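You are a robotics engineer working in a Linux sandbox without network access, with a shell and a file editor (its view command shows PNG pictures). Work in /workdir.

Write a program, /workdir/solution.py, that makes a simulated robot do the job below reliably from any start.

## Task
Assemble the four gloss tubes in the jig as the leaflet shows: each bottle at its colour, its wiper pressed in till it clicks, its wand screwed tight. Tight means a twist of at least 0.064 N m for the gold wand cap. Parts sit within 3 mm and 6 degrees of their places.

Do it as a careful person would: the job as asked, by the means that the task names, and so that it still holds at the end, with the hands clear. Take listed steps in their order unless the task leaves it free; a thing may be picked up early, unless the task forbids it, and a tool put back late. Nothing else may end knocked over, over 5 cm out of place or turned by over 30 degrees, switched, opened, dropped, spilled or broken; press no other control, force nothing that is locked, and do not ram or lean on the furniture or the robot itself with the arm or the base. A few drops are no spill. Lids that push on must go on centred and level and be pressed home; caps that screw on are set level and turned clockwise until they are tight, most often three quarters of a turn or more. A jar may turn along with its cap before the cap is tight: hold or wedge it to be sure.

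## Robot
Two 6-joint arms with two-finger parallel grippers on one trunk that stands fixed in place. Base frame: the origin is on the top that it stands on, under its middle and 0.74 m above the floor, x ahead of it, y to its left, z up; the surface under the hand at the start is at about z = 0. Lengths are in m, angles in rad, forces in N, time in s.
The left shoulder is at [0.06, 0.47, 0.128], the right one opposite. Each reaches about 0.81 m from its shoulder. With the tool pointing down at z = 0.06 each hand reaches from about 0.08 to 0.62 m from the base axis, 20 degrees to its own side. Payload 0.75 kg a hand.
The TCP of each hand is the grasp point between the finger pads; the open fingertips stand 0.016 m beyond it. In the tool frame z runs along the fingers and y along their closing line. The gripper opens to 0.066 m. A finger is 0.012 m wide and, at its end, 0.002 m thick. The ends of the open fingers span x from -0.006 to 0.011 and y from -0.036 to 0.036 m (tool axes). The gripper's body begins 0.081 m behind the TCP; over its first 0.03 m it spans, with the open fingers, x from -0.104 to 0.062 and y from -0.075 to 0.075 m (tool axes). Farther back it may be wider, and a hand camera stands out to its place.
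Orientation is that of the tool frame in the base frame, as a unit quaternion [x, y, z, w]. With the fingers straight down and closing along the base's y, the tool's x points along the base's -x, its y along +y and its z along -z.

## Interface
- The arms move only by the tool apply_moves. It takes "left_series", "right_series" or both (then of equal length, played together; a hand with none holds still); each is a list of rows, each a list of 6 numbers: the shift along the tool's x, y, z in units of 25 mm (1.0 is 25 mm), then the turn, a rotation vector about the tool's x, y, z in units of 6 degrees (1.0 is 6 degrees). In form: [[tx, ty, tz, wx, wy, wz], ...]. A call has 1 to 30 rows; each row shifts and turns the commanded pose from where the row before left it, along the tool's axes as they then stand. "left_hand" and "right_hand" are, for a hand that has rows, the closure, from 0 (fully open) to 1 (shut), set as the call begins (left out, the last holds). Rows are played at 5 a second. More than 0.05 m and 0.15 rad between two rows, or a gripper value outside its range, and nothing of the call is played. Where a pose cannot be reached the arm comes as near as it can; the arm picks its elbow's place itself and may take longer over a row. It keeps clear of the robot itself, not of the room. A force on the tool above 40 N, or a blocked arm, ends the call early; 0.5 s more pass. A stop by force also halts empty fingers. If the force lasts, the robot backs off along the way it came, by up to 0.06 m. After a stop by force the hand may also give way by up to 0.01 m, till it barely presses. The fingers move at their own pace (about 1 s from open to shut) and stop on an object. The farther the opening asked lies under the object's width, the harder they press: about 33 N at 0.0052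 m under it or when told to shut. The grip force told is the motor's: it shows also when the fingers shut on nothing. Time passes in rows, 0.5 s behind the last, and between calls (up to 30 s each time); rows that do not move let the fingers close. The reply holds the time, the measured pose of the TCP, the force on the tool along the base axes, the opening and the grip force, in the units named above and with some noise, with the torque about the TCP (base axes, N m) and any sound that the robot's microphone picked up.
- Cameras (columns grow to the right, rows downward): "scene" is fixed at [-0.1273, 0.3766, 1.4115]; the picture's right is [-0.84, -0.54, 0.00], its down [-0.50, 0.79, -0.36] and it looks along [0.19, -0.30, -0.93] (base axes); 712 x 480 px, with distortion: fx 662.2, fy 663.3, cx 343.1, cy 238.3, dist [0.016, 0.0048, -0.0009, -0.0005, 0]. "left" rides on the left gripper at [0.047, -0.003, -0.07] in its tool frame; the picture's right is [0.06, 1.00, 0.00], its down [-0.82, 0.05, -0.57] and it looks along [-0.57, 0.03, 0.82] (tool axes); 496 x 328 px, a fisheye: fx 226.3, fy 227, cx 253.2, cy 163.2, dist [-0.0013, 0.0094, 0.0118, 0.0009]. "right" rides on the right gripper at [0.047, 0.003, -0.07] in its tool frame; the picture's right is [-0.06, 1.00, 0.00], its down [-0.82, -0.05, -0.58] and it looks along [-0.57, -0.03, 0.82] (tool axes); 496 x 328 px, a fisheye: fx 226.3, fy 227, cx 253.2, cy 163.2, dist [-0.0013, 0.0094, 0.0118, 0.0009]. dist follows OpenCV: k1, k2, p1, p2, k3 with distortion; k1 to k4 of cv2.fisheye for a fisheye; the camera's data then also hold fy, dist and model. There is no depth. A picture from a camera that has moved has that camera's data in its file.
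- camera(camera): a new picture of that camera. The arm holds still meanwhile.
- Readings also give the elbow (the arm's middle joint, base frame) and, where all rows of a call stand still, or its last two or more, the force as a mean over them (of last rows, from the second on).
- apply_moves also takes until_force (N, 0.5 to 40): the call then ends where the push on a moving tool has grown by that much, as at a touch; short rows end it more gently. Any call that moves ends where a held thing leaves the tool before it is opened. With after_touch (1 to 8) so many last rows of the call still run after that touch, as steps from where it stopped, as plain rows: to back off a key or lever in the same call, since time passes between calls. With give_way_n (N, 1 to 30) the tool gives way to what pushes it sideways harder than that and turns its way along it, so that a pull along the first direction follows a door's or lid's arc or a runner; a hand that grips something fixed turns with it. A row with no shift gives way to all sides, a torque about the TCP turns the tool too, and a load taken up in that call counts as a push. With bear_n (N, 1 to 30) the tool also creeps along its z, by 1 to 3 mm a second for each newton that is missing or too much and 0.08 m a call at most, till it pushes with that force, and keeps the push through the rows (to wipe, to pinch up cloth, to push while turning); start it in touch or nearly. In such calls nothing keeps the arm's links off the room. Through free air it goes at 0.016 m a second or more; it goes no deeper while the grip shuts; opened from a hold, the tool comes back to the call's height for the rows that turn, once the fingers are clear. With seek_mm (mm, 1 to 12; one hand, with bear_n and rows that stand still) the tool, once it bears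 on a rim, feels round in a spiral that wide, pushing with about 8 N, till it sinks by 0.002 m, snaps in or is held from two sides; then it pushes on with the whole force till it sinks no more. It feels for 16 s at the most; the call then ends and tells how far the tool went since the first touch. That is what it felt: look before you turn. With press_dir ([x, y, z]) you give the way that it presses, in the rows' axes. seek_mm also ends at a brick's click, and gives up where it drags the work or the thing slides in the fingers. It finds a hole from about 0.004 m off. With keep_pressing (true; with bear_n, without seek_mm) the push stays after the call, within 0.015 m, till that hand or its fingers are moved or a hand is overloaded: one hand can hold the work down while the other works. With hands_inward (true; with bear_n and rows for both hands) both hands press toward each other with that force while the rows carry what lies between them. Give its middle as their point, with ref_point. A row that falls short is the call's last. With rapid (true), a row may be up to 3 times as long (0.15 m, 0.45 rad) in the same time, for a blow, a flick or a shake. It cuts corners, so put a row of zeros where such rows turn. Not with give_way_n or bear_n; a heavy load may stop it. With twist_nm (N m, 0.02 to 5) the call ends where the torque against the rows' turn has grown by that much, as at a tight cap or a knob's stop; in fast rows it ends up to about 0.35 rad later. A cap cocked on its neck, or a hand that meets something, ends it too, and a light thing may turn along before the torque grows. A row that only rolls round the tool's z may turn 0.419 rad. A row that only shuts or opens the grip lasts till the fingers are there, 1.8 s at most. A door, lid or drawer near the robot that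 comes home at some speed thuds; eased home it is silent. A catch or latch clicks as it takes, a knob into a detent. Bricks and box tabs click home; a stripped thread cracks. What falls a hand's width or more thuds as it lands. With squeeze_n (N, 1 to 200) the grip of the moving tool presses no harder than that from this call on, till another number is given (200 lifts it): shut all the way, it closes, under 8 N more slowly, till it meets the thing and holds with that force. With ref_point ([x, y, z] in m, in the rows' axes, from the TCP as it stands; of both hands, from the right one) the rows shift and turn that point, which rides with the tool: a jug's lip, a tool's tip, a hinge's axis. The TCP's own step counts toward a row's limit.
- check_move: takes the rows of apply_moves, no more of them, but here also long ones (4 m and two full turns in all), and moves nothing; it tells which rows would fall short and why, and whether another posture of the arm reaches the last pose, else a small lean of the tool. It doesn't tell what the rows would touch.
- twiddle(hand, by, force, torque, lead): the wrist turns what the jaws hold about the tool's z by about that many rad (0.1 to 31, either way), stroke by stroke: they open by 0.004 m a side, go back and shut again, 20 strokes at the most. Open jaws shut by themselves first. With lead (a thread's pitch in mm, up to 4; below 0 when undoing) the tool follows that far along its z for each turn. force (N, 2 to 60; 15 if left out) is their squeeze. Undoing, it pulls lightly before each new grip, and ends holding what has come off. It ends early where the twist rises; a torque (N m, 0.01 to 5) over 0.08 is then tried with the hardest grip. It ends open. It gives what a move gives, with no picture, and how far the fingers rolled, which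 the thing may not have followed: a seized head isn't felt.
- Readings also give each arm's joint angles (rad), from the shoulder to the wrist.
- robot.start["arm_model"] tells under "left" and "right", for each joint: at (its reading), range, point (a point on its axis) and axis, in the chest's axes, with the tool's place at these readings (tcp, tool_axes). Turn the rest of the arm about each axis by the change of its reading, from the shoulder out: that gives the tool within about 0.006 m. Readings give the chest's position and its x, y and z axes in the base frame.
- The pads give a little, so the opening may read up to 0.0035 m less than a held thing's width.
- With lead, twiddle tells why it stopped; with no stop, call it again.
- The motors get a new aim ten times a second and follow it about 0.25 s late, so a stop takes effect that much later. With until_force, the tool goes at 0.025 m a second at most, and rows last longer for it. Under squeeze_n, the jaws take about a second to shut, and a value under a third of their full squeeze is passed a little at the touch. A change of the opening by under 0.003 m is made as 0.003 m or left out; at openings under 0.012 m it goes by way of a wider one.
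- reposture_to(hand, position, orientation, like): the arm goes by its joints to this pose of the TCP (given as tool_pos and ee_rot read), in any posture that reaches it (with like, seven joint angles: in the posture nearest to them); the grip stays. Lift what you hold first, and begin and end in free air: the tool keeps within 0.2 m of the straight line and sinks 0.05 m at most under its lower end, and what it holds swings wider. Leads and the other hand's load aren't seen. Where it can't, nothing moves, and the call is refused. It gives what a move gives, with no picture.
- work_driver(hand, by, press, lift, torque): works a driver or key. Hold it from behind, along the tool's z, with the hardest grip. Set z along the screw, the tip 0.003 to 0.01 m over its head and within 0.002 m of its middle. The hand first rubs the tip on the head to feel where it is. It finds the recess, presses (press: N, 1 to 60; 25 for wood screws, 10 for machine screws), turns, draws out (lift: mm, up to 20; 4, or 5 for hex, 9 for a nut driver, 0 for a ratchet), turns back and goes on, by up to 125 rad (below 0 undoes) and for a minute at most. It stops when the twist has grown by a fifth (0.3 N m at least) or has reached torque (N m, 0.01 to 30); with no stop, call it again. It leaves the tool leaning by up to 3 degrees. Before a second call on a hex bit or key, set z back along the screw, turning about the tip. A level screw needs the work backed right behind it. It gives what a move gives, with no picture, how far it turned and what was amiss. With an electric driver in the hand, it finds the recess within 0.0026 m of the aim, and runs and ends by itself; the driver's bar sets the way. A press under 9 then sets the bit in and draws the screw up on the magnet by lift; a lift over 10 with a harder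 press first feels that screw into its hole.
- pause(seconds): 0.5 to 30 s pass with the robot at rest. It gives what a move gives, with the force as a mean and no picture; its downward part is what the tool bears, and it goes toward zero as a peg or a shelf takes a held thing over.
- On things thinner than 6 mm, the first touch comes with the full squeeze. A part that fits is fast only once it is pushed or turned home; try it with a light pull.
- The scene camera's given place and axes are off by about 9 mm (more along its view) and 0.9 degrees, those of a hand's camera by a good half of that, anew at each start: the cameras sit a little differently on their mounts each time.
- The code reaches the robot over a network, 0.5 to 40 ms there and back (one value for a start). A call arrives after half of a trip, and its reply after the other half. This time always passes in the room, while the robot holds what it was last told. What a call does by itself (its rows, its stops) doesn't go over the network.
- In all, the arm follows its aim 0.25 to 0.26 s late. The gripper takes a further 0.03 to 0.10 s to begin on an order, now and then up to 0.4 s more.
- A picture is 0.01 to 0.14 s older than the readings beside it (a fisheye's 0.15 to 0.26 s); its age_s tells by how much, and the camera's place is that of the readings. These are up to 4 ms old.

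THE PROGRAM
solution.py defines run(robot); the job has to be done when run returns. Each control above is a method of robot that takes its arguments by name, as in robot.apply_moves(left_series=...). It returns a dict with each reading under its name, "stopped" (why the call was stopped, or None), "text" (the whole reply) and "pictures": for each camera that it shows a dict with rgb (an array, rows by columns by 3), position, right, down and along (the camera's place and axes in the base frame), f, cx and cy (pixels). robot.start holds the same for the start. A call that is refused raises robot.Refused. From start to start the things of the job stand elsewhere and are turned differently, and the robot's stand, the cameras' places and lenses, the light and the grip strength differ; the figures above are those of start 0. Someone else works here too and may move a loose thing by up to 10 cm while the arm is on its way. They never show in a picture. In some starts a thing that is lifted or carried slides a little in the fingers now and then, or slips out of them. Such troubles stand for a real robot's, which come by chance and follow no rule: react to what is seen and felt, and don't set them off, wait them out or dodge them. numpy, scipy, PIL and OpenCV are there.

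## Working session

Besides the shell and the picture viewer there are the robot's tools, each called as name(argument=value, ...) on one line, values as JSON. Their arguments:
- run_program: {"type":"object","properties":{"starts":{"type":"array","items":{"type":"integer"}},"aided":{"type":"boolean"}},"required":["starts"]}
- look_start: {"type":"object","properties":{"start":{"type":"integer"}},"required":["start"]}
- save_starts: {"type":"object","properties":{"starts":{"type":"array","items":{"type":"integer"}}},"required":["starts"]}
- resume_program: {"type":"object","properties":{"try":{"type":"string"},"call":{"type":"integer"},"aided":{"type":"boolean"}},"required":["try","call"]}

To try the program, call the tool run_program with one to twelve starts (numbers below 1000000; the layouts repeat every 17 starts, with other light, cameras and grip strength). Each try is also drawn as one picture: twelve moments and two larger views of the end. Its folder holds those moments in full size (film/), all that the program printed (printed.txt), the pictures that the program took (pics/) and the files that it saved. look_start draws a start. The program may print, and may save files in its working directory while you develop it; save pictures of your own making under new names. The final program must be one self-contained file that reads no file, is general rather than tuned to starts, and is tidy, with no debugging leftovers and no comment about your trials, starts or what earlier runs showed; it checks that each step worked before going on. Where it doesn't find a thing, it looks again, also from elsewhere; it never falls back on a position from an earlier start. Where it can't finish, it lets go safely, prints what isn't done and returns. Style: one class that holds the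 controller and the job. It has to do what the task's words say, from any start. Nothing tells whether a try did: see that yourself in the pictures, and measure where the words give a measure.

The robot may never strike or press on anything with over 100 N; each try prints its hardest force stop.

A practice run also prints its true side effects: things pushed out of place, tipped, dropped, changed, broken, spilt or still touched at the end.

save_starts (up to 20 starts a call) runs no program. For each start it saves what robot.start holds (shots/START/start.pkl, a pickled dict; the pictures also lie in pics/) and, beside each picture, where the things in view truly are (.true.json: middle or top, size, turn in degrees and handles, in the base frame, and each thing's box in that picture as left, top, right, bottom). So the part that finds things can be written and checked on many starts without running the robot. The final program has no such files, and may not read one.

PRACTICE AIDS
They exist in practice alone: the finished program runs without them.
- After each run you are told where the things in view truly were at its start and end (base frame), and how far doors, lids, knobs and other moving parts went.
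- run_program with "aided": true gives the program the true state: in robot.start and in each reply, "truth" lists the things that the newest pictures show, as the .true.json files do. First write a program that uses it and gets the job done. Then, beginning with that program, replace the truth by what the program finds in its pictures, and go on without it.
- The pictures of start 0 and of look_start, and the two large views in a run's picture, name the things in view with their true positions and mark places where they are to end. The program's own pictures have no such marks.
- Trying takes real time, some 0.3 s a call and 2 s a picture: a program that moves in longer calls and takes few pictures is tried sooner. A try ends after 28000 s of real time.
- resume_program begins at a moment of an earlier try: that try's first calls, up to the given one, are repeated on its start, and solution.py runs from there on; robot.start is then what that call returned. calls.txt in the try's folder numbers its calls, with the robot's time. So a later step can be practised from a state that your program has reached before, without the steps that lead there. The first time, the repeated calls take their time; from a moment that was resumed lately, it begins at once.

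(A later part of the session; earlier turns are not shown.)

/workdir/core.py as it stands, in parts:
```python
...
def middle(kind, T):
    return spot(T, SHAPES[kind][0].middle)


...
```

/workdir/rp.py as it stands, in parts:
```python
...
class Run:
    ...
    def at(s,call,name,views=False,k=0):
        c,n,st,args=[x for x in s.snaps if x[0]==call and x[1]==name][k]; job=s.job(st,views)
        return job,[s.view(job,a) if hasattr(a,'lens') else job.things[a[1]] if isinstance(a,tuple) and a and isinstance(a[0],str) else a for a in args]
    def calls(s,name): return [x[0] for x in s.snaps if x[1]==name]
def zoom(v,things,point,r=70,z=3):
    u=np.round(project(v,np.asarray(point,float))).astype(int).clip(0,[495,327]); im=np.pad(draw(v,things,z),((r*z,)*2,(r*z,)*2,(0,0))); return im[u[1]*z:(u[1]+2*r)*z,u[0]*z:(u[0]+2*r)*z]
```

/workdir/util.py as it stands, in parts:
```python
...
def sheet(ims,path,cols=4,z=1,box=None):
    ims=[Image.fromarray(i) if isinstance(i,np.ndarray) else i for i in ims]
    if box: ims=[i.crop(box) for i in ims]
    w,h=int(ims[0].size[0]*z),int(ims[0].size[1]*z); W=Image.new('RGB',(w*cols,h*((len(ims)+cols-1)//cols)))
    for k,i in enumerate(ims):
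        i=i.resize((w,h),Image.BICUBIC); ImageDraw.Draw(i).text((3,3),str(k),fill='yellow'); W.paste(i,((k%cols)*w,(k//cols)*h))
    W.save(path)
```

View /workdir/viz/a.png

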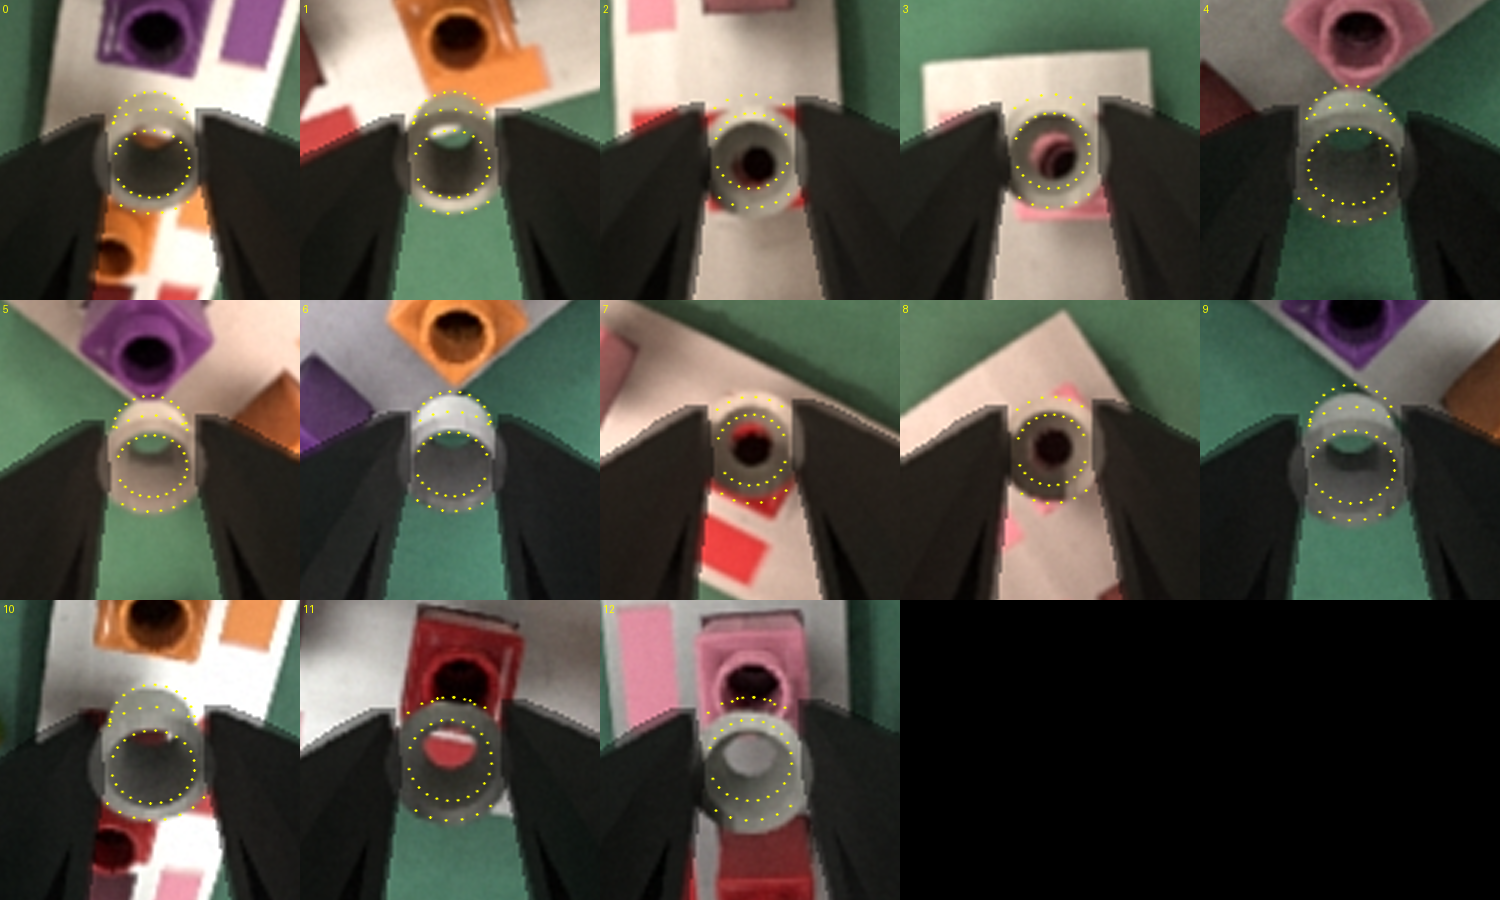

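```bash
cd /workdir; f=runs/012_start3/dev.txt; head -3 $f | cut -c1-250; grep -n -B7 -A7 '!! take\|!! advance the wand' $f | grep -v settle | cut -c1-170 | head -50; echo; sed -n '/screw purple/,$p' $f | grep -v 'settle\|stopped in row\|seated' | cut -c1-100 | awk '{ if ($4=="roll") printf "%s:%s>%s,%s%s ", $1,$5,$8,$10,($6=="False"?"!":""); else if ($4=="fingers") printf "[%s] ",$7; else print "\n" $0}' | head -60
```

```text
   0    0    0  prepare
  94  132   28    calibrate left off [ -7.   -2.6   1.5  26.4 -15.8 -62.2] mount [ 4.2  1.5 -3.5] right off [ 16.6   5.1  -5.9 -50.6  -1.9 -73.4] mount [ 6.1 -2.6 -6.5] jig err [ 1.7 -1.7  0. ] tilt 0/0 yaw -0.0 sh 0.96/169 last 0.90/176 n72
  94  132   69    take_stock missing [] hints [] sh 0.90/467 last 0.75/618 n427
24- 120  188   71    seated purple 1 True sh 0.60/107 last 0.60/107 n1
25- 120  188   71  advance orange
26- 120  188   71    fetch orange
27- 120  188   71      take orange@[257. 290.  31.] left a0 h55 o34 lean0 side0 c0.3
28- 123  192   71        see_again orange True err [ 4.2 -1.1 -6.3] tilt 0/0 yaw -1.8 sh 0.58/116 last 0.58/116 n9
30- 126  195   71        see_again orange False err [ 4.2 -1.1 -6.3] tilt 0/0 yaw -1.8 sh 0.39/112 last 0.37/112 n9
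31: 126  195   71        !! take the orange bottle is not where it was shares 
32- 126  195   71      !! fetch the orange bottle is not where it was shares 
33- 126  195   71    !! advance the orange bottle is not where it was shares 
34- 126  195   71  recover
35- 127  196   71  advance orange
36- 136  205   72    take_stock missing [] hints [] sh 0.69/281 last 0.12/296 n8
37- 136  205   72    fetch orange
38- 136  205   73      take orange@[258. 290.  37.] left a0 h55 o44 lean0 side0 c0.3
--
286- 520  630  128        see_again wand True err [ 2.7 -1.7 -0.1] tilt 90/91 sh 0.73/144 last 0.70/145 n9
288- 522  632  128        push True [-1.6  2.2 -0.2] F [ 1.2 -1.   2.3]
290- 525  634  128        fingers 0 -> 20.9 
291- 529  642  129    see_in_hand wand slid [-3.6 -0.1  0.2] [ 0.1 -8.8  0.6] | err [ 2.8  0.5 -1.6] tilt 9/2 w20.9 sh 0.57/53 last 0.10/47 n45
292- 529  642  131    see_tube red err [ 2.  -1.2 -0.3] tilt 0/0 yaw -0.0 sh 0.70/358 last 0.58/114 n10
293: 529  642  131    !! advance the wand has slid in the fingers shares 
294- 529  642  131  recover
295- 529  642  131  advance red
296- 529  642  131    put_down left
297- 532  649  132      see_in_hand wand slid [-3.8  0.1  0.6] [ 0.2 -9.3  1.1] | err [2.6 1.3 1.8] tilt 90/82 w20.9 sh 0.76/114 last 0.76/114 n1
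299- 537  655  132      push True [-1.2  0.4 -1.6] F [ 0.3 -0.6  9.2]
300- 538  656  132      fingers 38 -> 37.8 


 603  743  147    screw purple

 606  749  149      see_tube purple err [ 1.6 -1.5 -1.2] tilt 0/0 yaw -0.2 sh 0.75/555 last 0.71/111

 609  753  150      see_tube purple err [ 1.8 -1.6 -1. ] tilt 0/0 yaw -0.2 sh 0.77/520 last 0.71/111
612:-0.59>-2.79,-0.01 613:0.10>-2.70,0.03 [20.3] 617:2.80>0.09,0.02 618:2.71>2.80,0.03 [37.2] 620:-5.61>-2.80,-0.05 621:0.10>-2.71,0.00 [21.1] 626:2.80>0.08,0.01 627:2.71>2.80,0.02 [36.9] 629:-5.61>-2.79,0.02 630:0.10>-2.71,0.03 [20.3] 634:2.80>-1.09,-0.11! 635:0.10>-1.02,-0.01! 636:0.10>-0.98,-0.06! 637:0.10>-0.91,-0.01! 638:0.10>-0.87,-0.03! 639:0.10>-0.83,0.00! 640:0.10>-0.79,-0.01! 641:0.10>-0.75,0.00! 642:0.10>-0.70,-0.02! 643:0.10>-0.65,-0.05! 644:0.10>-0.61,-0.03! 645:0.10>-0.57,-0.04! 646:0.10>-0.53,0.00! 647:0.10>-0.49,-0.04! 648:0.10>-0.46,-0.03! 649:0.10>-0.42,-0.01! 650:0.10>-0.38,0.00! 651:0.10>-0.34,-0.01! 652:0.10>-0.30,-0.06! 653:0.10>-0.24,0.00! 654:0.10>-0.21,-0.10! 655:0.10>-0.17,-0.17! 656:0.10>-0.13,-0.10! 657:0.10>-0.09,-0.14! 658:0.10>-0.05,-0.10! 659:0.10>-0.01,-0.11! 660:0.10>0.02,-0.13! 661:0.10>0.07,-0.15! 662:0.10>0.13,-0.14! 663:0.10>0.18,-0.14! 664:0.10>0.23,-0.14! 665:0.10>0.27,-0.13! 666:0.10>0.34,0.05 667:0.10>0.46,0.02 668:0.10>0.55,0.08 669:0.10>0.65,0.02 670:0.10>0.76,0.01 671:0.10>0.85,0.03 672:0.10>0.95,-0.02! 673:0.10>1.05,0.03 674:0.10>1.15,0.06 675:0.10>1.25,0.04 676:0.10>1.34,0.00 677:0.10>1.45,0.03 678:0.10>1.55,0.02 679:0.10>1.65,0.02 680:0.10>1.74,0.02 681:0.10>1.85,0.04 682:0.10>1.94,0.03 683:0.10>2.04,0.03 684:0.76>2.80,0.03 [36.1] 686:-5.61>-2.79,0.00 687:0.10>-2.71,0.01 [21.1] 692:2.80>-2.64,-0.09! 693:0.10>-2.57,0.00! 694:0.10>-2.53,0.00! 695:0.10>-2.46,0.00! 696:0.10>-2.43,0.00!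 697:0.10>-2.37,0.00! 698:0.10>-2.34,0.01! 699:0.10>-2.30,0.00! 700:0.10>-2.26,0.00! 701:0.10>-2.21,-0.03! 702:0.10>-2.17,-0.02! 703:0.10>-2.13,-0.01! 704:0.10>-2.08,0.02! 705:0.10>-2.03,-0.05! 706:0.10>-2.00,0.00! 707:0.10>-1.96,-0.05! 708:0.10>-1.90,0.00! 709:0.10>-1.87,0.03! 710:0.10>-1.82,-0.02! 711:0.10>-1.79,-0.01! 712:0.10>-1.75,-0.02! 713:0.10>-1.71,0.02! 714:0.10>-1.67,0.03! 715:0.10>-1.63,-0.04! 716:0.10>-1.59,-0.06! 717:0.10>-1.55,-0.04! 718:0.10>-1.51,-0.12! 719:0.10>-1.47,-0.02! 720:0.10>-1.43,-0.18! 721:0.10>-1.38,-0.15! 722:0.10>-1.35,-0.14! 723:0.10>-1.31,-0.09! 724:0.10>-1.28,-0.09! 725:0.10>-1.25,-0.10! 726:0.10>-1.23,0.02! 727:0.10>-1.14,0.05 728:0.10>-1.05,0.13 729:0.10>-0.94,0.05! 730:0.10>-0.87,0.06! 731:0.10>-0.78,0.07 732:0.10>-0.68,0.06 733:0.10>-0.59,0.16 734:0.10>-0.49,0.12 735:0.10>-0.39,0.15 736:0.10>-0.29,0.10 737:0.10>-0.19,0.11 738:0.10>-0.09,0.12 739:0.10>0.01,0.11 740:0.10>0.11,0.11 741:0.10>0.22,0.01 742:0.10>0.32,0.00 743:0.10>0.43,0.00 744:0.10>0.52,0.00 745:0.10>0.62,0.01 746:0.10>0.72,0.00 747:0.10>0.82,0.05 748:0.10>0.92,-0.02 749:1.87>2.79,0.00 [37.0] 751:-5.60>-2.79,0.04 752:0.10>-2.71,-0.03 [0.2] [37.0] 
 757  908  151      !! screw the purple tube's cap didn't come tight shares 

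 757  908  151    !! advance the purple tube's cap didn't come tight shares 

 757  908  151  recover

 757  908  151  advance purple

 757  908  151    screw purple

 760  912  153      see_tube purple err [ 1.  -1.  -0.8] tilt 0/0 yaw -0.0 sh 0.71/599 last 0.53/109

 765  917  154      see_tube purple err [ 1.7 -1.  -1. ] tilt 0/0 yaw -0.1 sh 0.73/538 last 0.50/117
769:-0.70>-2.79,-0.01 770:0.10>-2.71,-0.01 [20.5] 775:2.80>-2.63,0.00! 776:0.10>-2.58,0.07 777:0.10>-2.48,0.14 778:0.10>-2.38,0.11 779:0.10>-2.28,0.22 [37.2] [37.2] 
 785  936  156      see_tube purple err [ 1.5 -1.6 -0.7] tilt 0/0 yaw 1.0 sh 0.75/584 last 0.65/118 

 785  936  156  advance orange

 785  936  156    screw orange

 789  946  158      see_tube orange err [ 1.5 -1.4 -0. ] tilt 0/0 yaw 0.0 sh 0.83/420 last 0.77/110 

 795  952  159      see_tube orange err [ 1.9 -1.3 -0.4] tilt 0/0 yaw 0.1 sh 0.84/394 last 0.79/110 
799:-2.35>2.79,0.01 800:0.10>2.71,0.02 [20.3] 803:2.80>-0.09,-0.03 804:2.71>-2.80,0.02 [37.4] 806:-5.61>2.79,-0.04 807:0.10>2.70,0.01 [21.1] 812:2.80>-0.09,0.01 813:2.71>-2.80,-0.01 [37.0] 815:-5.61>2.79,0.04 816:0.10>2.71,0.00 [20.3] 819:2.80>1.10,-0.08! 820:0.10>1.03,0.01! 821:0.10>0.94,0.14 822:0.10>0.85,0.11 823:0.10>0.75,0.15 824:0.10>0.65,0.17 [37.4] [37.4] 
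 830  997  161      see_tube orange err [ 1.5 -1.3 -0.1] tilt 0/0 yaw 1.1 sh 0.80/475 last 0.62/111 

 830  997  161  advance red

 830  997  161    screw red

 833 1001  163      see_tube red err [ 1.4 -1.9 -0.4] tilt 0/0 yaw 0.1 sh 0.78/535 last 0.63/118 n10

 840 1008  165      see_tube red err [ 1.7 -1.7 -0.2] tilt 0/0 yaw 0.1 sh 0.83/476 last 0.67/110 n10
846:-1.87>2.80,0.03 847:0.10>2.71,0.01 [20.9] 851:2.80>-0.08,-0.01 852:2.71>-2.80,0.02 [37.4] 854:-5.61>2.79,0.03 855:0.10>2.71,0.04 [20.7] 860:2.80>-0.07,0.01 861:2.72>-2.79,0.04 [36.9] 863:-5.61>2.78,-0.01 864:0.10>2.70,-0.01 [20.3] 868:2.80>1.21,-0.07! 869:0.10>1.15,0.11 870:0.10>1.04,0.15 872:0.10>0.94,0.09 873:0.10>0.87,0.01! 874:0.10>0.84,0.03! 875:0.10>0.80,0.00! 876:0.10>0.76,-0.01! 877:0.10>0.70,-0.01! 878:0.10>0.66,-0.05! 879:0.10>0.61,-0.02! 880:0.10>0.56,-0.04! 881:0.10>0.53,-0.05! 882:0.10>0.49,-0.04! 883:0.10>0.47,0.00! 884:0.10>0.42,-0.02! 885:0.10>0.38,-0.03! 886:0.10>0.34,-0.02! 887:0.10>0.31,0.04! 888:0.10>0.26,-0.03! 889:0.10>0.21,-0.02! 890:0.10>0.16,-0.03! 891:0.10>0.10,-0.06! 892:0.10>0.06,-0.05! 893:0.10>0.02,0.01! 894:0.10>-0.01,0.01! 895:0.10>-0.05,0.03! 896:0.10>-0.09,-0.06! 897:0.10>-0.12,-0.06! 898:0.10>-0.16,-0.01! 899:0.10>-0.20,-0.05! 900:0.10>-0.23,-0.03! 901:0.10>-0.29,-0.02! 902:0.10>-0.32,-0.08! 903:0.10>-0.37,-0.01! 904:0.10>-0.40,-0.02! 905:0.10>-0.45,-0.05! 906:0.10>-0.49,-0.15! 907:0.10>-0.53,-0.06! 908:0.10>-0.57,-0.14! 909:0.10>-0.63,-0.04! 910:0.10>-0.71,0.00! 911:0.10>-0.74,-0.15! 912:0.10>-0.79,-0.10! 913:0.10>-0.87,0.05 914:0.10>-0.97,0.03 915:0.10>-1.08,0.06 916:0.10>-1.17,0.03 917:0.10>-1.28,0.08 918:0.10>-1.38,0.04! 919:0.10>-1.47,0.02 920:0.10>-1.56,0.05 921:0.10>-1.67,0.06 922:0.10>-1.76,0.06 923:0.10>-1.86,0.05 924:0.10>-1.96,0.08 925:0.10>-2.06,0.10 926:0.10>-2.17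,0.05 927:0.10>-2.26,0.08 928:0.10>-2.37,0.07 929:0.10>-2.46,0.10 930:0.10>-2.57,0.08 931:0.10>-2.67,0.00 932:0.10>-2.77,0.06 [35.2] 934:-5.57>2.76,-0.28 935:0.10>2.70,0.01 [0.0] [37.0] 
 941 1117  165      !! screw the red tube's cap didn't come tight shares 

 941 1117  165    !! advance the red tube's cap didn't come tight shares 

 941 1117  165  recover

 941 1117  165  advance red

 941 1117  165    screw red

 944 1121  167      see_tube red err [ 1.6 -2.1 -0.7] tilt 0/0 yaw 0.4 sh 0.75/477 last 0.45/113 n10

 948 1125  169      see_tube red err [ 2.  -1.7 -0.7] tilt 0/0 yaw 0.4 sh 0.76/404 last 0.51/111 n10
953:-1.05>2.79,-0.02 954:0.10>2.71,0.00 [20.3] 958:2.80>2.63,-0.05! 959:0.10>2.56,0.10 960:0.10>2.46,0.10 961:0.10>2.37,0.13 962:0.10>2.26,0.13 963:0.10>2.17,0.24 [37.2] [37.2] 
 969 1146  171      see_tube red err [ 2.1 -1.9 -0.6] tilt 0/0 yaw 1.3 sh 0.79/363 last 0.63/111 n10

 969 1146  171  advance pink

 969 1146  171    screw pink
```

```bash
cd /workdir; f=runs/012_start5/dev.txt; head -3 $f | cut -c1-250; grep -n -B3 -A3 '!! take' $f | grep -v 'settle\|advance\|recover' | cut -c1-170 | head -40; echo; sed -n '/screw purple/,$p' $f | grep -v 'settle\|torque grew\|seated' | cut -c1-160 | awk '{ if ($4=="roll") printf "%s:%s>%s,%s%s ", $1,$5,$8,$10,($6=="False"?"!":""); else if ($4=="fingers") printf "[%s] ",$7; else print "\n" $0}' | grep -v '^$' | head -60
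```

```text
   0    0    0  prepare
  94  133   27    calibrate left off [-15.   -2.6  12.2   2.1  54.1  21.4] mount [-0.7 -0.5 -0.9] right off [ 19.3  -7.9   2.5 -13.7  -5.3  32.2] mount [-1.5 -0.2  7.1] jig err [-6.6  1.6  0. ] tilt 0/0 yaw 0.9 sh 0.97/164 last 0.97/149 n74
  94  133   68    take_stock missing [] hints [] sh 0.88/298 last 0.00/10 n394
7-  97  166   68        see_again purple True err [-10.9   1.5  -6.4] tilt 0/0 yaw 1.4 sh 0.60/116 last 0.14/116 n9
9- 101  169   68        see_again purple False err [-10.9   1.5  -6.4] tilt 0/0 yaw 1.4 sh 0.36/116 last 0.36/116 n9
10: 101  169   68        !! take the purple bottle is not where it was shares 
11- 101  169   68      !! fetch the purple bottle is not where it was shares 
--
59- 173  241   73    fetch red
60- 173  241   73      take red@[181. 302.  31.] left a0 h55 o34 lean0 side0 c0.3
61- 176  245   74        see_again red False err [-9.2  0.3 -6.5] tilt 0/0 yaw 0.2 sh 0.42/116 last 0.15/116 n9
62: 176  245   74        !! take the red bottle is not where it was shares 
63- 176  245   74      !! fetch the red bottle is not where it was shares 
--
70- 188  259   75        see_again red True err [-10.2   0.4  -6.3] tilt 0/0 yaw 1.1 sh 0.44/116 last 0.13/116 n9
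72- 191  261   76        see_again red False err [-10.2   0.4  -6.3] tilt 0/0 yaw 1.1 sh 0.30/113 last 0.30/113 n9
73: 191  261   76        !! take the red bottle is not where it was shares 
74- 191  261   76      !! fetch the red bottle is not where it was shares 
--
196- 368  456  103        fingers 0 -> 30.2 
197- 369  458  103        fingers 32 -> 31.7 
198: 369  458  103        !! take the wiper is not where it was shares 
199- 369  458  103      !! fetch the wiper is not where it was shares 
--
213- 392  486  110        fingers 0 -> 29.5 
214- 393  487  110        fingers 32 -> 32.4 
215: 393  487  110        !! take the wiper is not where it was shares 
216- 393  487  110      !! fetch the wiper is not where it was shares 
--
1025-1600 1961  296        see_again wand True err [  7.2 -44.3 -14.5] tilt 92/0 sh 0.35/143 last 0.35/143 n9
1027-1607 1967  298        see_again wand False err [  7.2 -45.3 -14.5] tilt 92/0 sh 0.09/107 last 0.04/121 n9
1028:1607 1967  298        !! take the wand is not where it was shares 
1029-1607 1967  298      !! fetch the wand is not where it was shares 

 685  857  181    screw purple
 689  868  182      see_tube purple err [-5.1  1.9 -0.7] tilt 0/0 yaw 1.1 sh 0.89/279 last 0.79/110 n10
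 696  874  184      see_tube purple err [-5.2  1.9 -0.5] tilt 0/0 yaw 1.2 sh 0.90/243 last 0.85/110 n10
698:-3.42>-2.80,0.01 699:0.10>-2.71,0.00 [20.9] 704:2.80>0.08,0.00 705:2.72>2.81,0.00 [37.1] 707:-5.61>-2.79,0.02 708:0.10>-2.70,0.00 [20.5] 711:2.80>0.09,-0.02 712:2.71>2.79,0.01 [36.7] 714:-5.60>-2.78,-0.03 715:0.10>-2.69,0.01 [20.5] 719:2.80>-1.13,-0.04! 720:0.10>-1.08,-0.03! 721:0.10>-1.01,-0.04! 722:0.10>-0.96,-0.03! 723:0.10>-0.89,0.01! 724:0.10>-0.86,-0.03! 725:0.10>-0.80,-0.04! 726:0.10>-0.73,0.02! 727:0.10>-0.64,0.14 [36.7] [36.7] 
 733  925  186      see_tube purple err [-5.2  1.9 -0.7] tilt 0/0 yaw 1.0 sh 0.72/597 last 0.69/118 n10
 733  925  186  advance orange
 733  925  186    screw orange
 736  930  188      see_tube orange err [-6.1  1.7 -0.6] tilt 0/0 yaw 0.7 sh 0.78/523 last 0.73/117 n10
 740  934  189      see_tube orange err [-6.1  1.8 -0.6] tilt 0/0 yaw 0.6 sh 0.80/498 last 0.71/117 n10
743:-2.43>-2.79,-0.01 744:0.10>-2.71,0.01 [20.9] 748:2.80>0.09,0.00 749:2.71>2.80,0.01 [36.7] 751:-5.60>-2.77,0.00 752:0.10>-2.69,0.03 [20.5] 756:2.80>0.10,-0.01 757:2.70>2.80,-0.02 [37.4] 759:-5.61>-2.79,0.02 760:0.10>-2.70,0.01 [20.9] 763:2.80>-1.10,-0.09! 764:0.10>-1.02,0.05! 765:0.10>-0.96,-0.01! 766:0.10>-0.91,-0.01! 767:0.10>-0.85,-0.06! 768:0.10>-0.81,-0.02! 769:0.10>-0.77,-0.02! 770:0.10>-0.74,-0.06! 771:0.10>-0.70,-0.07! 772:0.10>-0.66,-0.05! 773:0.10>-0.63,-0.03! 774:0.10>-0.58,-0.04! 775:0.10>-0.55,-0.04! 776:0.10>-0.50,-0.01! 777:0.10>-0.47,-0.03! 778:0.10>-0.41,-0.04! 779:0.10>-0.37,-0.05! 780:0.10>-0.32,-0.04! 781:0.10>-0.27,-0.02! 782:0.10>-0.23,-0.03! 783:0.10>-0.20,-0.03! 784:0.10>-0.17,0.00! 785:0.10>-0.12,-0.04! 786:0.10>-0.09,-0.02! 787:0.10>-0.04,-0.05! 788:0.10>-0.00,-0.01! 789:0.10>0.05,-0.04! 790:0.10>0.10,0.01! 791:0.10>0.16,-0.03! 792:0.10>0.20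,-0.04! 793:0.10>0.25,0.00! 794:0.10>0.29,-0.04! 795:0.10>0.33,-0.02! 796:0.10>0.37,-0.03! 797:0.10>0.40,-0.01! 798:0.10>0.45,0.00! 799:0.10>0.49,0.00! 800:0.10>0.53,-0.01! 801:0.10>0.59,-0.02! 802:0.10>0.62,0.01! 803:0.10>0.68,-0.03! 804:0.10>0.72,-0.03! 805:0.10>0.77,-0.02! 806:0.10>0.80,-0.05! 807:0.10>0.84,-0.02! 808:0.10>0.87,-0.03! 809:0.10>0.91,-0.04! 810:0.10>0.95,-0.03! 811:0.10>0.99,-0.04! 812:0.10>1.03,-0.07! 813:0.10>1.09,0.01! 814:0.10>1.14,-0.04! 815:0.10>1.18,-0.02! 816:0.10>1.21,0.01! 817:0.10>1.25,-0.04! 818:0.10>1.28,-0.07! 819:0.10>1.33,-0.13! 820:0.10>1.41,0.06 821:0.10>1.50,0.11 822:0.10>1.60,0.15 823:0.10>1.66,0.00! 824:0.10>1.75,0.09 825:0.10>1.84,0.17 [37.1] [37.1] 
 831 1036  191      see_tube orange err [-6.   2.   0.1] tilt 0/0 yaw 1.1 sh 0.83/321 last 0.75/110 n10
 831 1036  191  advance red
 831 1036  191    screw red
 835 1044  193      see_tube red err [-6.5  2.3 -1. ] tilt 0/0 yaw 1.0 sh 0.88/384 last 0.83/110 n10
 841 1050  195      see_tube red err [-6.5  2.1 -1.2] tilt 0/0 yaw 0.7 sh 0.87/348 last 0.78/110 n10
845:-2.13>2.79,0.02 846:0.10>2.71,-0.01 [20.5] 849:2.80>-0.09,-0.04 850:2.72>-2.80,-0.03 [36.7] 852:-5.60>2.78,0.00 853:0.10>2.69,0.00 [20.9] 857:2.80>-0.10,0.02 858:2.71>-2.80,0.00 [36.7] 860:-5.60>2.77,0.01 861:0.10>2.69,0.01 [20.5] 866:2.80>1.13,-0.07! 867:0.10>1.06,0.01! 868:0.10>1.00,-0.01! 869:0.10>0.95,0.02! 870:0.10>0.89,0.03! 871:0.10>0.87,-0.02! 872:0.10>0.82,0.00! 873:0.10>0.79,-0.01! 874:0.10>0.74,-0.01! 875:0.10>0.70,-0.01! 876:0.10>0.65,-0.04! 877:0.10>0.60,-0.02! 878:0.10>0.57,-0.02! 879:0.10>0.49,0.02! 880:0.10>0.46,0.00! 881:0.10>0.41,-0.05! 882:0.10>0.37,0.00! 883:0.10>0.33,-0.02! 884:0.10>0.29,-0.06! 885:0.10>0.27,-0.04! 886:0.10>0.22,0.01! 887:0.10>0.18,-0.05! 888:0.10>0.12,0.01! 889:0.10>0.09,-0.09! 890:0.10>0.05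,-0.14! 891:0.10>0.00,-0.12! 892:0.10>-0.05,-0.15! 893:0.10>-0.09,-0.12! 894:0.10>-0.13,-0.12! 895:0.10>-0.18,-0.17! 896:0.10>-0.26,0.02! 897:0.10>-0.34,0.12 898:0.10>-0.45,0.13 899:0.10>-0.55,0.06 900:0.10>-0.65,0.09 901:0.10>-0.75,0.06 902:0.10>-0.80,-0.10! 903:0.10>-0.88,0.07 
 904 1125  195      # stopped in row 1 (left hand): the held thing left the tool; the commanded pose is now the measured one ['stopped in row 1 (left hand): the
904:0.10>-0.98,-0.04! 905:0.10>-1.07,0.05 906:0.10>-1.17,0.00 907:0.10>-1.27,0.01 908:0.10>-1.37,0.05 909:0.10>-1.47,0.04 910:0.10>-1.58,0.01 911:0.10>-1.67,0.09 912:0.10>-1.77,0.01 913:0.10>-1.87,0.04 914:0.94>-2.81,0.02 [34.6] 916:-5.61>2.77,-0.11 917:0.10>2.69,-0.05 [0.0] [35.6] 
 923 1145  195      !! screw the red tube's cap didn't come tight shares 
 923 1145  195    !! advance the red tube's cap didn't come tight shares 
 923 1145  195  recover
 923 1145  195  advance red
 923 1145  195    screw red
 926 1147  197      !! see_tube the jig is not where it was shares [5. 5. 2. 1. 4. 4. 2. 4. 2.]
 926 1147  197      !! screw the jig is not where it was shares 
 926 1147  197    !! advance the jig is not where it was shares 
 926 1147  197  recover
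 926 1147  197  advance red
 935 1161  199    take_stock missing [] hints [] sh 0.73/1261 last 0.73/1261 n1
 935 1161  199    screw red
 938 1167  202      see_tube red err [-6.6  2.2 -1.6] tilt 0/0 yaw 0.7 sh 0.66/399 last 0.39/110 n10
 943 1173  204      see_tube red err [-6.3  2.5 -3.1] tilt 0/0 yaw 0.9 sh 0.69/350 last 0.48/110 n10
949:-1.14>2.79,0.00 950:0.10>2.71,0.00 [20.9] 953:2.80>2.59,-0.09! 954:0.10>2.53,0.02! 955:0.10>2.49,-0.08! 956:0.10>2.42,0.00! 957:0.10>2.41,0.00! 958:0.10>2.36,0.00! 959:0.10>2.34,0.00! 960:0.10>2.29,0.00! 961:0.10>2.25,0.02! 962:0.10>2.21,-0.04! 963:0.10>2.15,-0.02! 964:0.10>2.11,0.01! 965:0.10>2.06,0.03! 966:0.10>2.01,-0.01! 967:0.10>1.96,-0.03! 968:0.10>1.92,0.00! 969:0.10>1.89,-0.01! 970:0.10>1.85,0.00! 971:0.10>1.82,-0.04! 972:0.10>1.77,-0.02! 973:0.10>1.74,-0.13! 974:0.10>1.69,0.01! 975:0.10>1.65,-0.07! 976:0.10>1.60,-0.02! 977:0.10>1.54,-0.01! 978:0.10>1.50,-0.09! 979:0.10>1.46,-0.09! 980:0.10>1.42,-0.11! 981:0.10>1.38,-0.11! 982:0.10>1.35,-0.11! 983:0.10>1.31,-0.09! 984:0.10>1.27,-0.09! 985:0.10>1.19,-0.04! 986:0.10>1.16,-0.09! 987:0.10>1.08,-0.01! 988:0.10>0.99,0.03 989:0.10>0.89,0.09 
 990 1221  205      # stopped in row 1 (left hand): the held thing left the tool; the commanded pose is now the measured one ['stopped in row 1 (left hand): the
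990:0.10>0.78,0.05! 991:0.10>0.69,0.08 992:0.10>0.59,0.09 993:0.10>0.49,0.04 994:0.10>0.39,0.09 995:0.10>0.29,0.10 996:0.10>0.19,0.08 997:0.10>0.09,0.03 998:0.10>-0.01,0.07 999:0.10>-0.11,0.04 1000:0.10>-0.21,0.06 1001:0.10>-0.31,0.09 1002:0.10>-0.41,0.04 1003:0.10>-0.51,0.04 1004:0.10>-0.61,0.05 1005:0.10>-0.71,0.02 1006:0.10>-0.82,0.02 1007:0.10>-0.91,0.03 1008:0.10>-1.02,-0.01 1009:0.10>-1.11,0.01 1010:1.69>-2.79,-0.03 [37.1] 1012:-5.60>2.78,-0.03 1013:0.10>2.71,0.00 [0.0] [37.1] 
1019 1248  205      !! screw the red tube's cap didn't come tight shares 
1019 1248  205    !! advance the red tube's cap didn't come tight shares 
1019 1248  205  recover
1019 1248  205  advance pink
1019 1248  205    screw pink
1022 1251  207      !! see_tube the jig is not where it was shares [ 5. 12.  3.  8.  9.  3.  5. 11.  2.]
1022 1251  207      !! screw the jig is not where it was shares 
1022 1251  207    !! advance the jig is not where it was shares 
1022 1251  207  recover
1022 1251  207  advance pink
1031 1262  209    take_stock missing [] hints [] sh 0.74/1519 last 0.74/1519 n2
1031 1262  209    screw pink
1034 1267  211      see_tube pink err [-6.4  1.5 -1.6] tilt 0/0 yaw 1.4 sh 0.77/452 last 0.54/118 n10
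1041 1274  213      see_tube pink err [-6.7  1.6 -1.7] tilt 0/0 yaw 1.4 sh 0.71/398 last 0.54/118 n10
1044:-0.65>2.79,0.02 1045:0.10>2.71,-0.01 [20.5] 1049:2.80>-0.08,0.06 1050:2.72>-2.80,0.08 [36.7] 1052:-5.62>2.79,0.00 1053:0.10>2.71,-0.01 [20.5] 1058:2.80>1.13,-0.09! 1059:0.10>1.06,0.08 1060:0.10>0.96,0.12 1062:0.10>0.87,0.14 [37.4] [37.4] 
1068 1304  215      see_tube pink err [-6.2  1.5 -0.5] tilt 0/0 yaw 2.4 sh 0.70/563 last 0.69/117 n10
1068 1304  215  advance red
1068 1304  215    screw red
1071 1310  217      see_tube red err [-5.8  1.7 -1.1] tilt 0/0 yaw 0.4 sh 0.71/394 last 0.48/98 n10
1075 1314  219      see_tube red err [-5.8  1.7 -0.9] tilt 0/0 yaw 0.5 sh 0.68/357 last 0.42/110 n10
1079:-2.84>2.78,-0.01 1080:0.10>2.69,-0.01 [20.5] 1083:2.80>2.56,-0.05! 1084:0.10>2.52,-0.07! 1085:0.10>2.47,-0.14! 1086:0.10>2.41,-0.06! 1087:0.10>2.36,-0.13! 1088:0.10>2.31,-0.12! 1089:0.10>2.25,-0.08! 1090:0.10>2.19,0.05! 1091:0.10>2.16,-0.14! 1092:0.10>2.11,0.01! 1093:0.10>2.07,-0.14! 1094:0.10>2.00,0.05 1095:0.10>1.89,0.06 
1096 1338  219      # stopped in row 1 (left hand): the held thing left the tool; the commanded pose is now the measured one ['stopped in row 1 (left hand): the
1096:0.10>1.79,-0.05! 1097:0.10>1.70,0.02 1098:0.10>1.59,-0.01 1099:0.10>1.49,-0.01 1100:0.10>1.39,0.02 1101:0.10>1.29,0.03 1102:0.10>1.20,0.06 1103:0.10>1.10,0.02 1104:0.10>1.00,0.06 1105:0.10>0.90,0.04 1106:2.80>-0.90,-0.01! 1107:0.10>-0.99,0.00 1108:0.10>-1.09,0.02 1109:0.10>-1.18,0.05 1110:0.10>-1.28,0.07 1111:0.10>-1.38,0.06 1112:0.10>-1.48,0.05 1113:0.10>-1.59,0.03 1114:0.10>-1.68,0.03 1115:0.10>-1.79,0.02 1116:1.02>-2.80,0.12 [35.6] 1118:-5.61>2.78,0.00 1119:0.10>2.70,0.01 [0.0] [36.7] 
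1125 1366  219      !! screw the red tube's cap didn't come tight shares 
1125 1366  219    !! advance the red tube's cap didn't come tight shares 
```

```bash
cd /workdir; sed -n '188,232p' runs/012_start5/dev.txt | cut -c1-150; cat > v7.py <<'E'
from rp import *
R=Run('012_start5'); ims=[]
for c in [c for c in R.calls('see_again') if 355<c<420]:
    job,(v,t,*_)=R.at(c,'see_again')
    if t.kind!='wiper': continue
    ims.append(zoom(v,[(t.pieces,t.pose)],middle(t.kind,t.pose),80,2))
util.sheet(ims,'viz/a.png',cols=4)
import numpy as np
M=[(e[0],e[2]['left_moment'][2],e[2]['right_moment'][2]) for e in R.log if 'left_moment' in e[2]][:400]
for n in('pause','apply_moves'): print(n,np.std([m[1:] for m in M if m[0]==n],0)*1e3)
print(R.log[703][0],R.log[703][2]['text'])
E
OMP_NUM_THREADS=1 timeout 550 python3 v7.py
```

```text
 359  440  101      take wiper@[ 103. -231.    6.] right a15 h12 o32 lean15 side-0 c3.7
 362  450  103        see_again wiper True err [-1.9  0.4  0.2] tilt 0/0 sh 0.91/50 last 0.89/50 n9
 362  450  103        see_again wand True err [-4.1  0.5 -0.2] tilt 90/90 sh 0.78/113 last 0.78/113 n1
 363  452  103        settle [-0.1 -0.1  0.1 -0.3  0.1 -0. ] 
 365  453  103        see_again wiper True err [-1.5  0.4  0.2] tilt 0/0 sh 0.64/53 last 0.60/53 n9
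 366  454  103        settle [ 0.3 -0.3  1.  -0.2  0.1 -0.1] 
 367  455  103        push True [-0.4 -0.4 -0.2] F [0.8 0.8 3.6]
 367  455  103        settle [-0.4 -0.4 -0.2 -0.2  0.2 -0.2] 
 368  456  103        fingers 0 -> 30.2 
 369  458  103        fingers 32 -> 31.7 
 369  458  103        !! take the wiper is not where it was shares 
 369  458  103      !! fetch the wiper is not where it was shares 
 369  458  103    !! advance the wiper is not where it was shares 
 369  458  103  recover
 370  460  103  advance pink
 379  468  109    take_stock missing [] hints [] sh 0.85/186 last 0.14/239 n234
 379  468  109    fetch wiper
 379  468  110      take wiper@[ 103. -231.    6.] right a15 h12 o32 lean15 side0 c3.8
 382  477  110        see_again wiper True err [-2.1  0.4  0.3] tilt 0/0 sh 0.91/50 last 0.28/18 n9
 382  477  110        see_again wand True err [-3.8 -0.1 -0. ] tilt 90/90 sh 0.76/119 last 0.76/119 n1
 383  479  110        settle [-0.6 -1.1 -1.6 -0.   0.  -0.2] 
 385  480  110        see_again wiper True err [-1.8  0.1  0.2] tilt 0/0 sh 0.66/48 last 0.62/47 n9
 389  483  110        settle [-0.  -0.4 -0.4 -0.7  0.4  0.1] 
 390  484  110        push True [0.5 1.1 1.6] F [0.4 1.  3.8]
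 391  485  110        settle [ 0.6  0.1  0.  -0.6  0.3  0.2] 
 392  486  110        fingers 0 -> 29.5 
 393  487  110        fingers 32 -> 32.4 
 393  487  110        !! take the wiper is not where it was shares 
 393  487  110      !! fetch the wiper is not where it was shares 
 393  487  110    !! advance the wiper is not where it was shares 
 393  487  110  recover
 394  488  110  advance pink
 403  498  116    take_stock missing [] hints [] sh 0.83/185 last 0.11/160 n219
 403  498  116    fetch wiper
 403  498  117      take wiper@[ 103. -231.    6.] right a15 h12 o32 lean15 side0 c4.6
 406  506  117        see_again wiper True err [-2.   0.3  0.3] tilt 0/0 sh 0.91/48 last 0.90/47 n9
 406  506  117        see_again wand True err [-3.8  0.4  0.3] tilt 91/90 sh 0.72/112 last 0.72/112 n1
 407  508  117        settle [ 0.4  0.  -0.3 -0.1  0.   0.3] 
 409  509  117        see_again wiper True err [-1.9  0.4  0.2] tilt 0/0 sh 0.75/51 last 0.68/51 n9
 411  511  117        settle [ 0.2  0.7  1.   0.1 -0.2  0.1] 
 412  512  117        push True [-1.1 -0.4 -0.9] F [-0.6  0.4  3.9]
 414  513  117        settle [ 0.7  0.4  0.9  0.  -0.6 -0. ] 
 415  514  117        fingers 0 -> 14.4 
 419  521  118    see_in_hand wiper slid [-1.1  0.1 -0.7] [  0. -12.   0.] | err [-8.2  0.4 -0.5] tilt 13/1 w14.4 sh 0.55/34 last 0.20/59 n45
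 419  521  119    see_tube pink err [-8.4  1.5  0.4] tilt 0/0 yaw 1.0 sh 0.65/544 last 0.56/82 n10
pause [30.7 33.7]
apply_moves [28.  31.9]
apply_moves t: 883.5
left_tool_pos: [0.2715, 0.3601, 0.2443]
left_ee_rot: [0.249, 0.968, -0.008, 0.011]
left_ft_force: [1.9, -0.4, 0.4]
left_mean force: [1.8, -1.03, -0.28]
left_moment: [0.02, -0.07, -0.01]
left_grip_width: 0.0378
left_gripper_force: 0.0
left_joint angles: [0.469, -0.414, 0.0, 1.927, 0.01, 1.604, -0.035]
left_elbow: [0.0009, 0.5001, 0.4269]
right_tool_pos: [0.2249, -0.0645, 0.1053]
right_ee_rot: [0.931, 0.364, -0.007, -0.001]
right_ft_force: [2.4, 2.5, 1.0]
right_mean force: [1.37, 3.19, -0.99]
right_moment: [0.17, -0.04, -0.02]
right_grip_width: 0.0209
right_gripper_force: 18.0
right_joint angles: [1.18, 0.326, 0.0, 1.543, 0.01, 1.279, -2.71]
right_elbow: [0.1179, -0.3292, 0.393]
right joints allow a turn about the tool's z of: [5.76, -0.349]
chest position: [0.0001, -0.0, 0.1281]
chest axes: [[1.0, 0.0, 0.0], [0.0, 1.0, 0.0], [0.0, 0.0, 1.0]]
```

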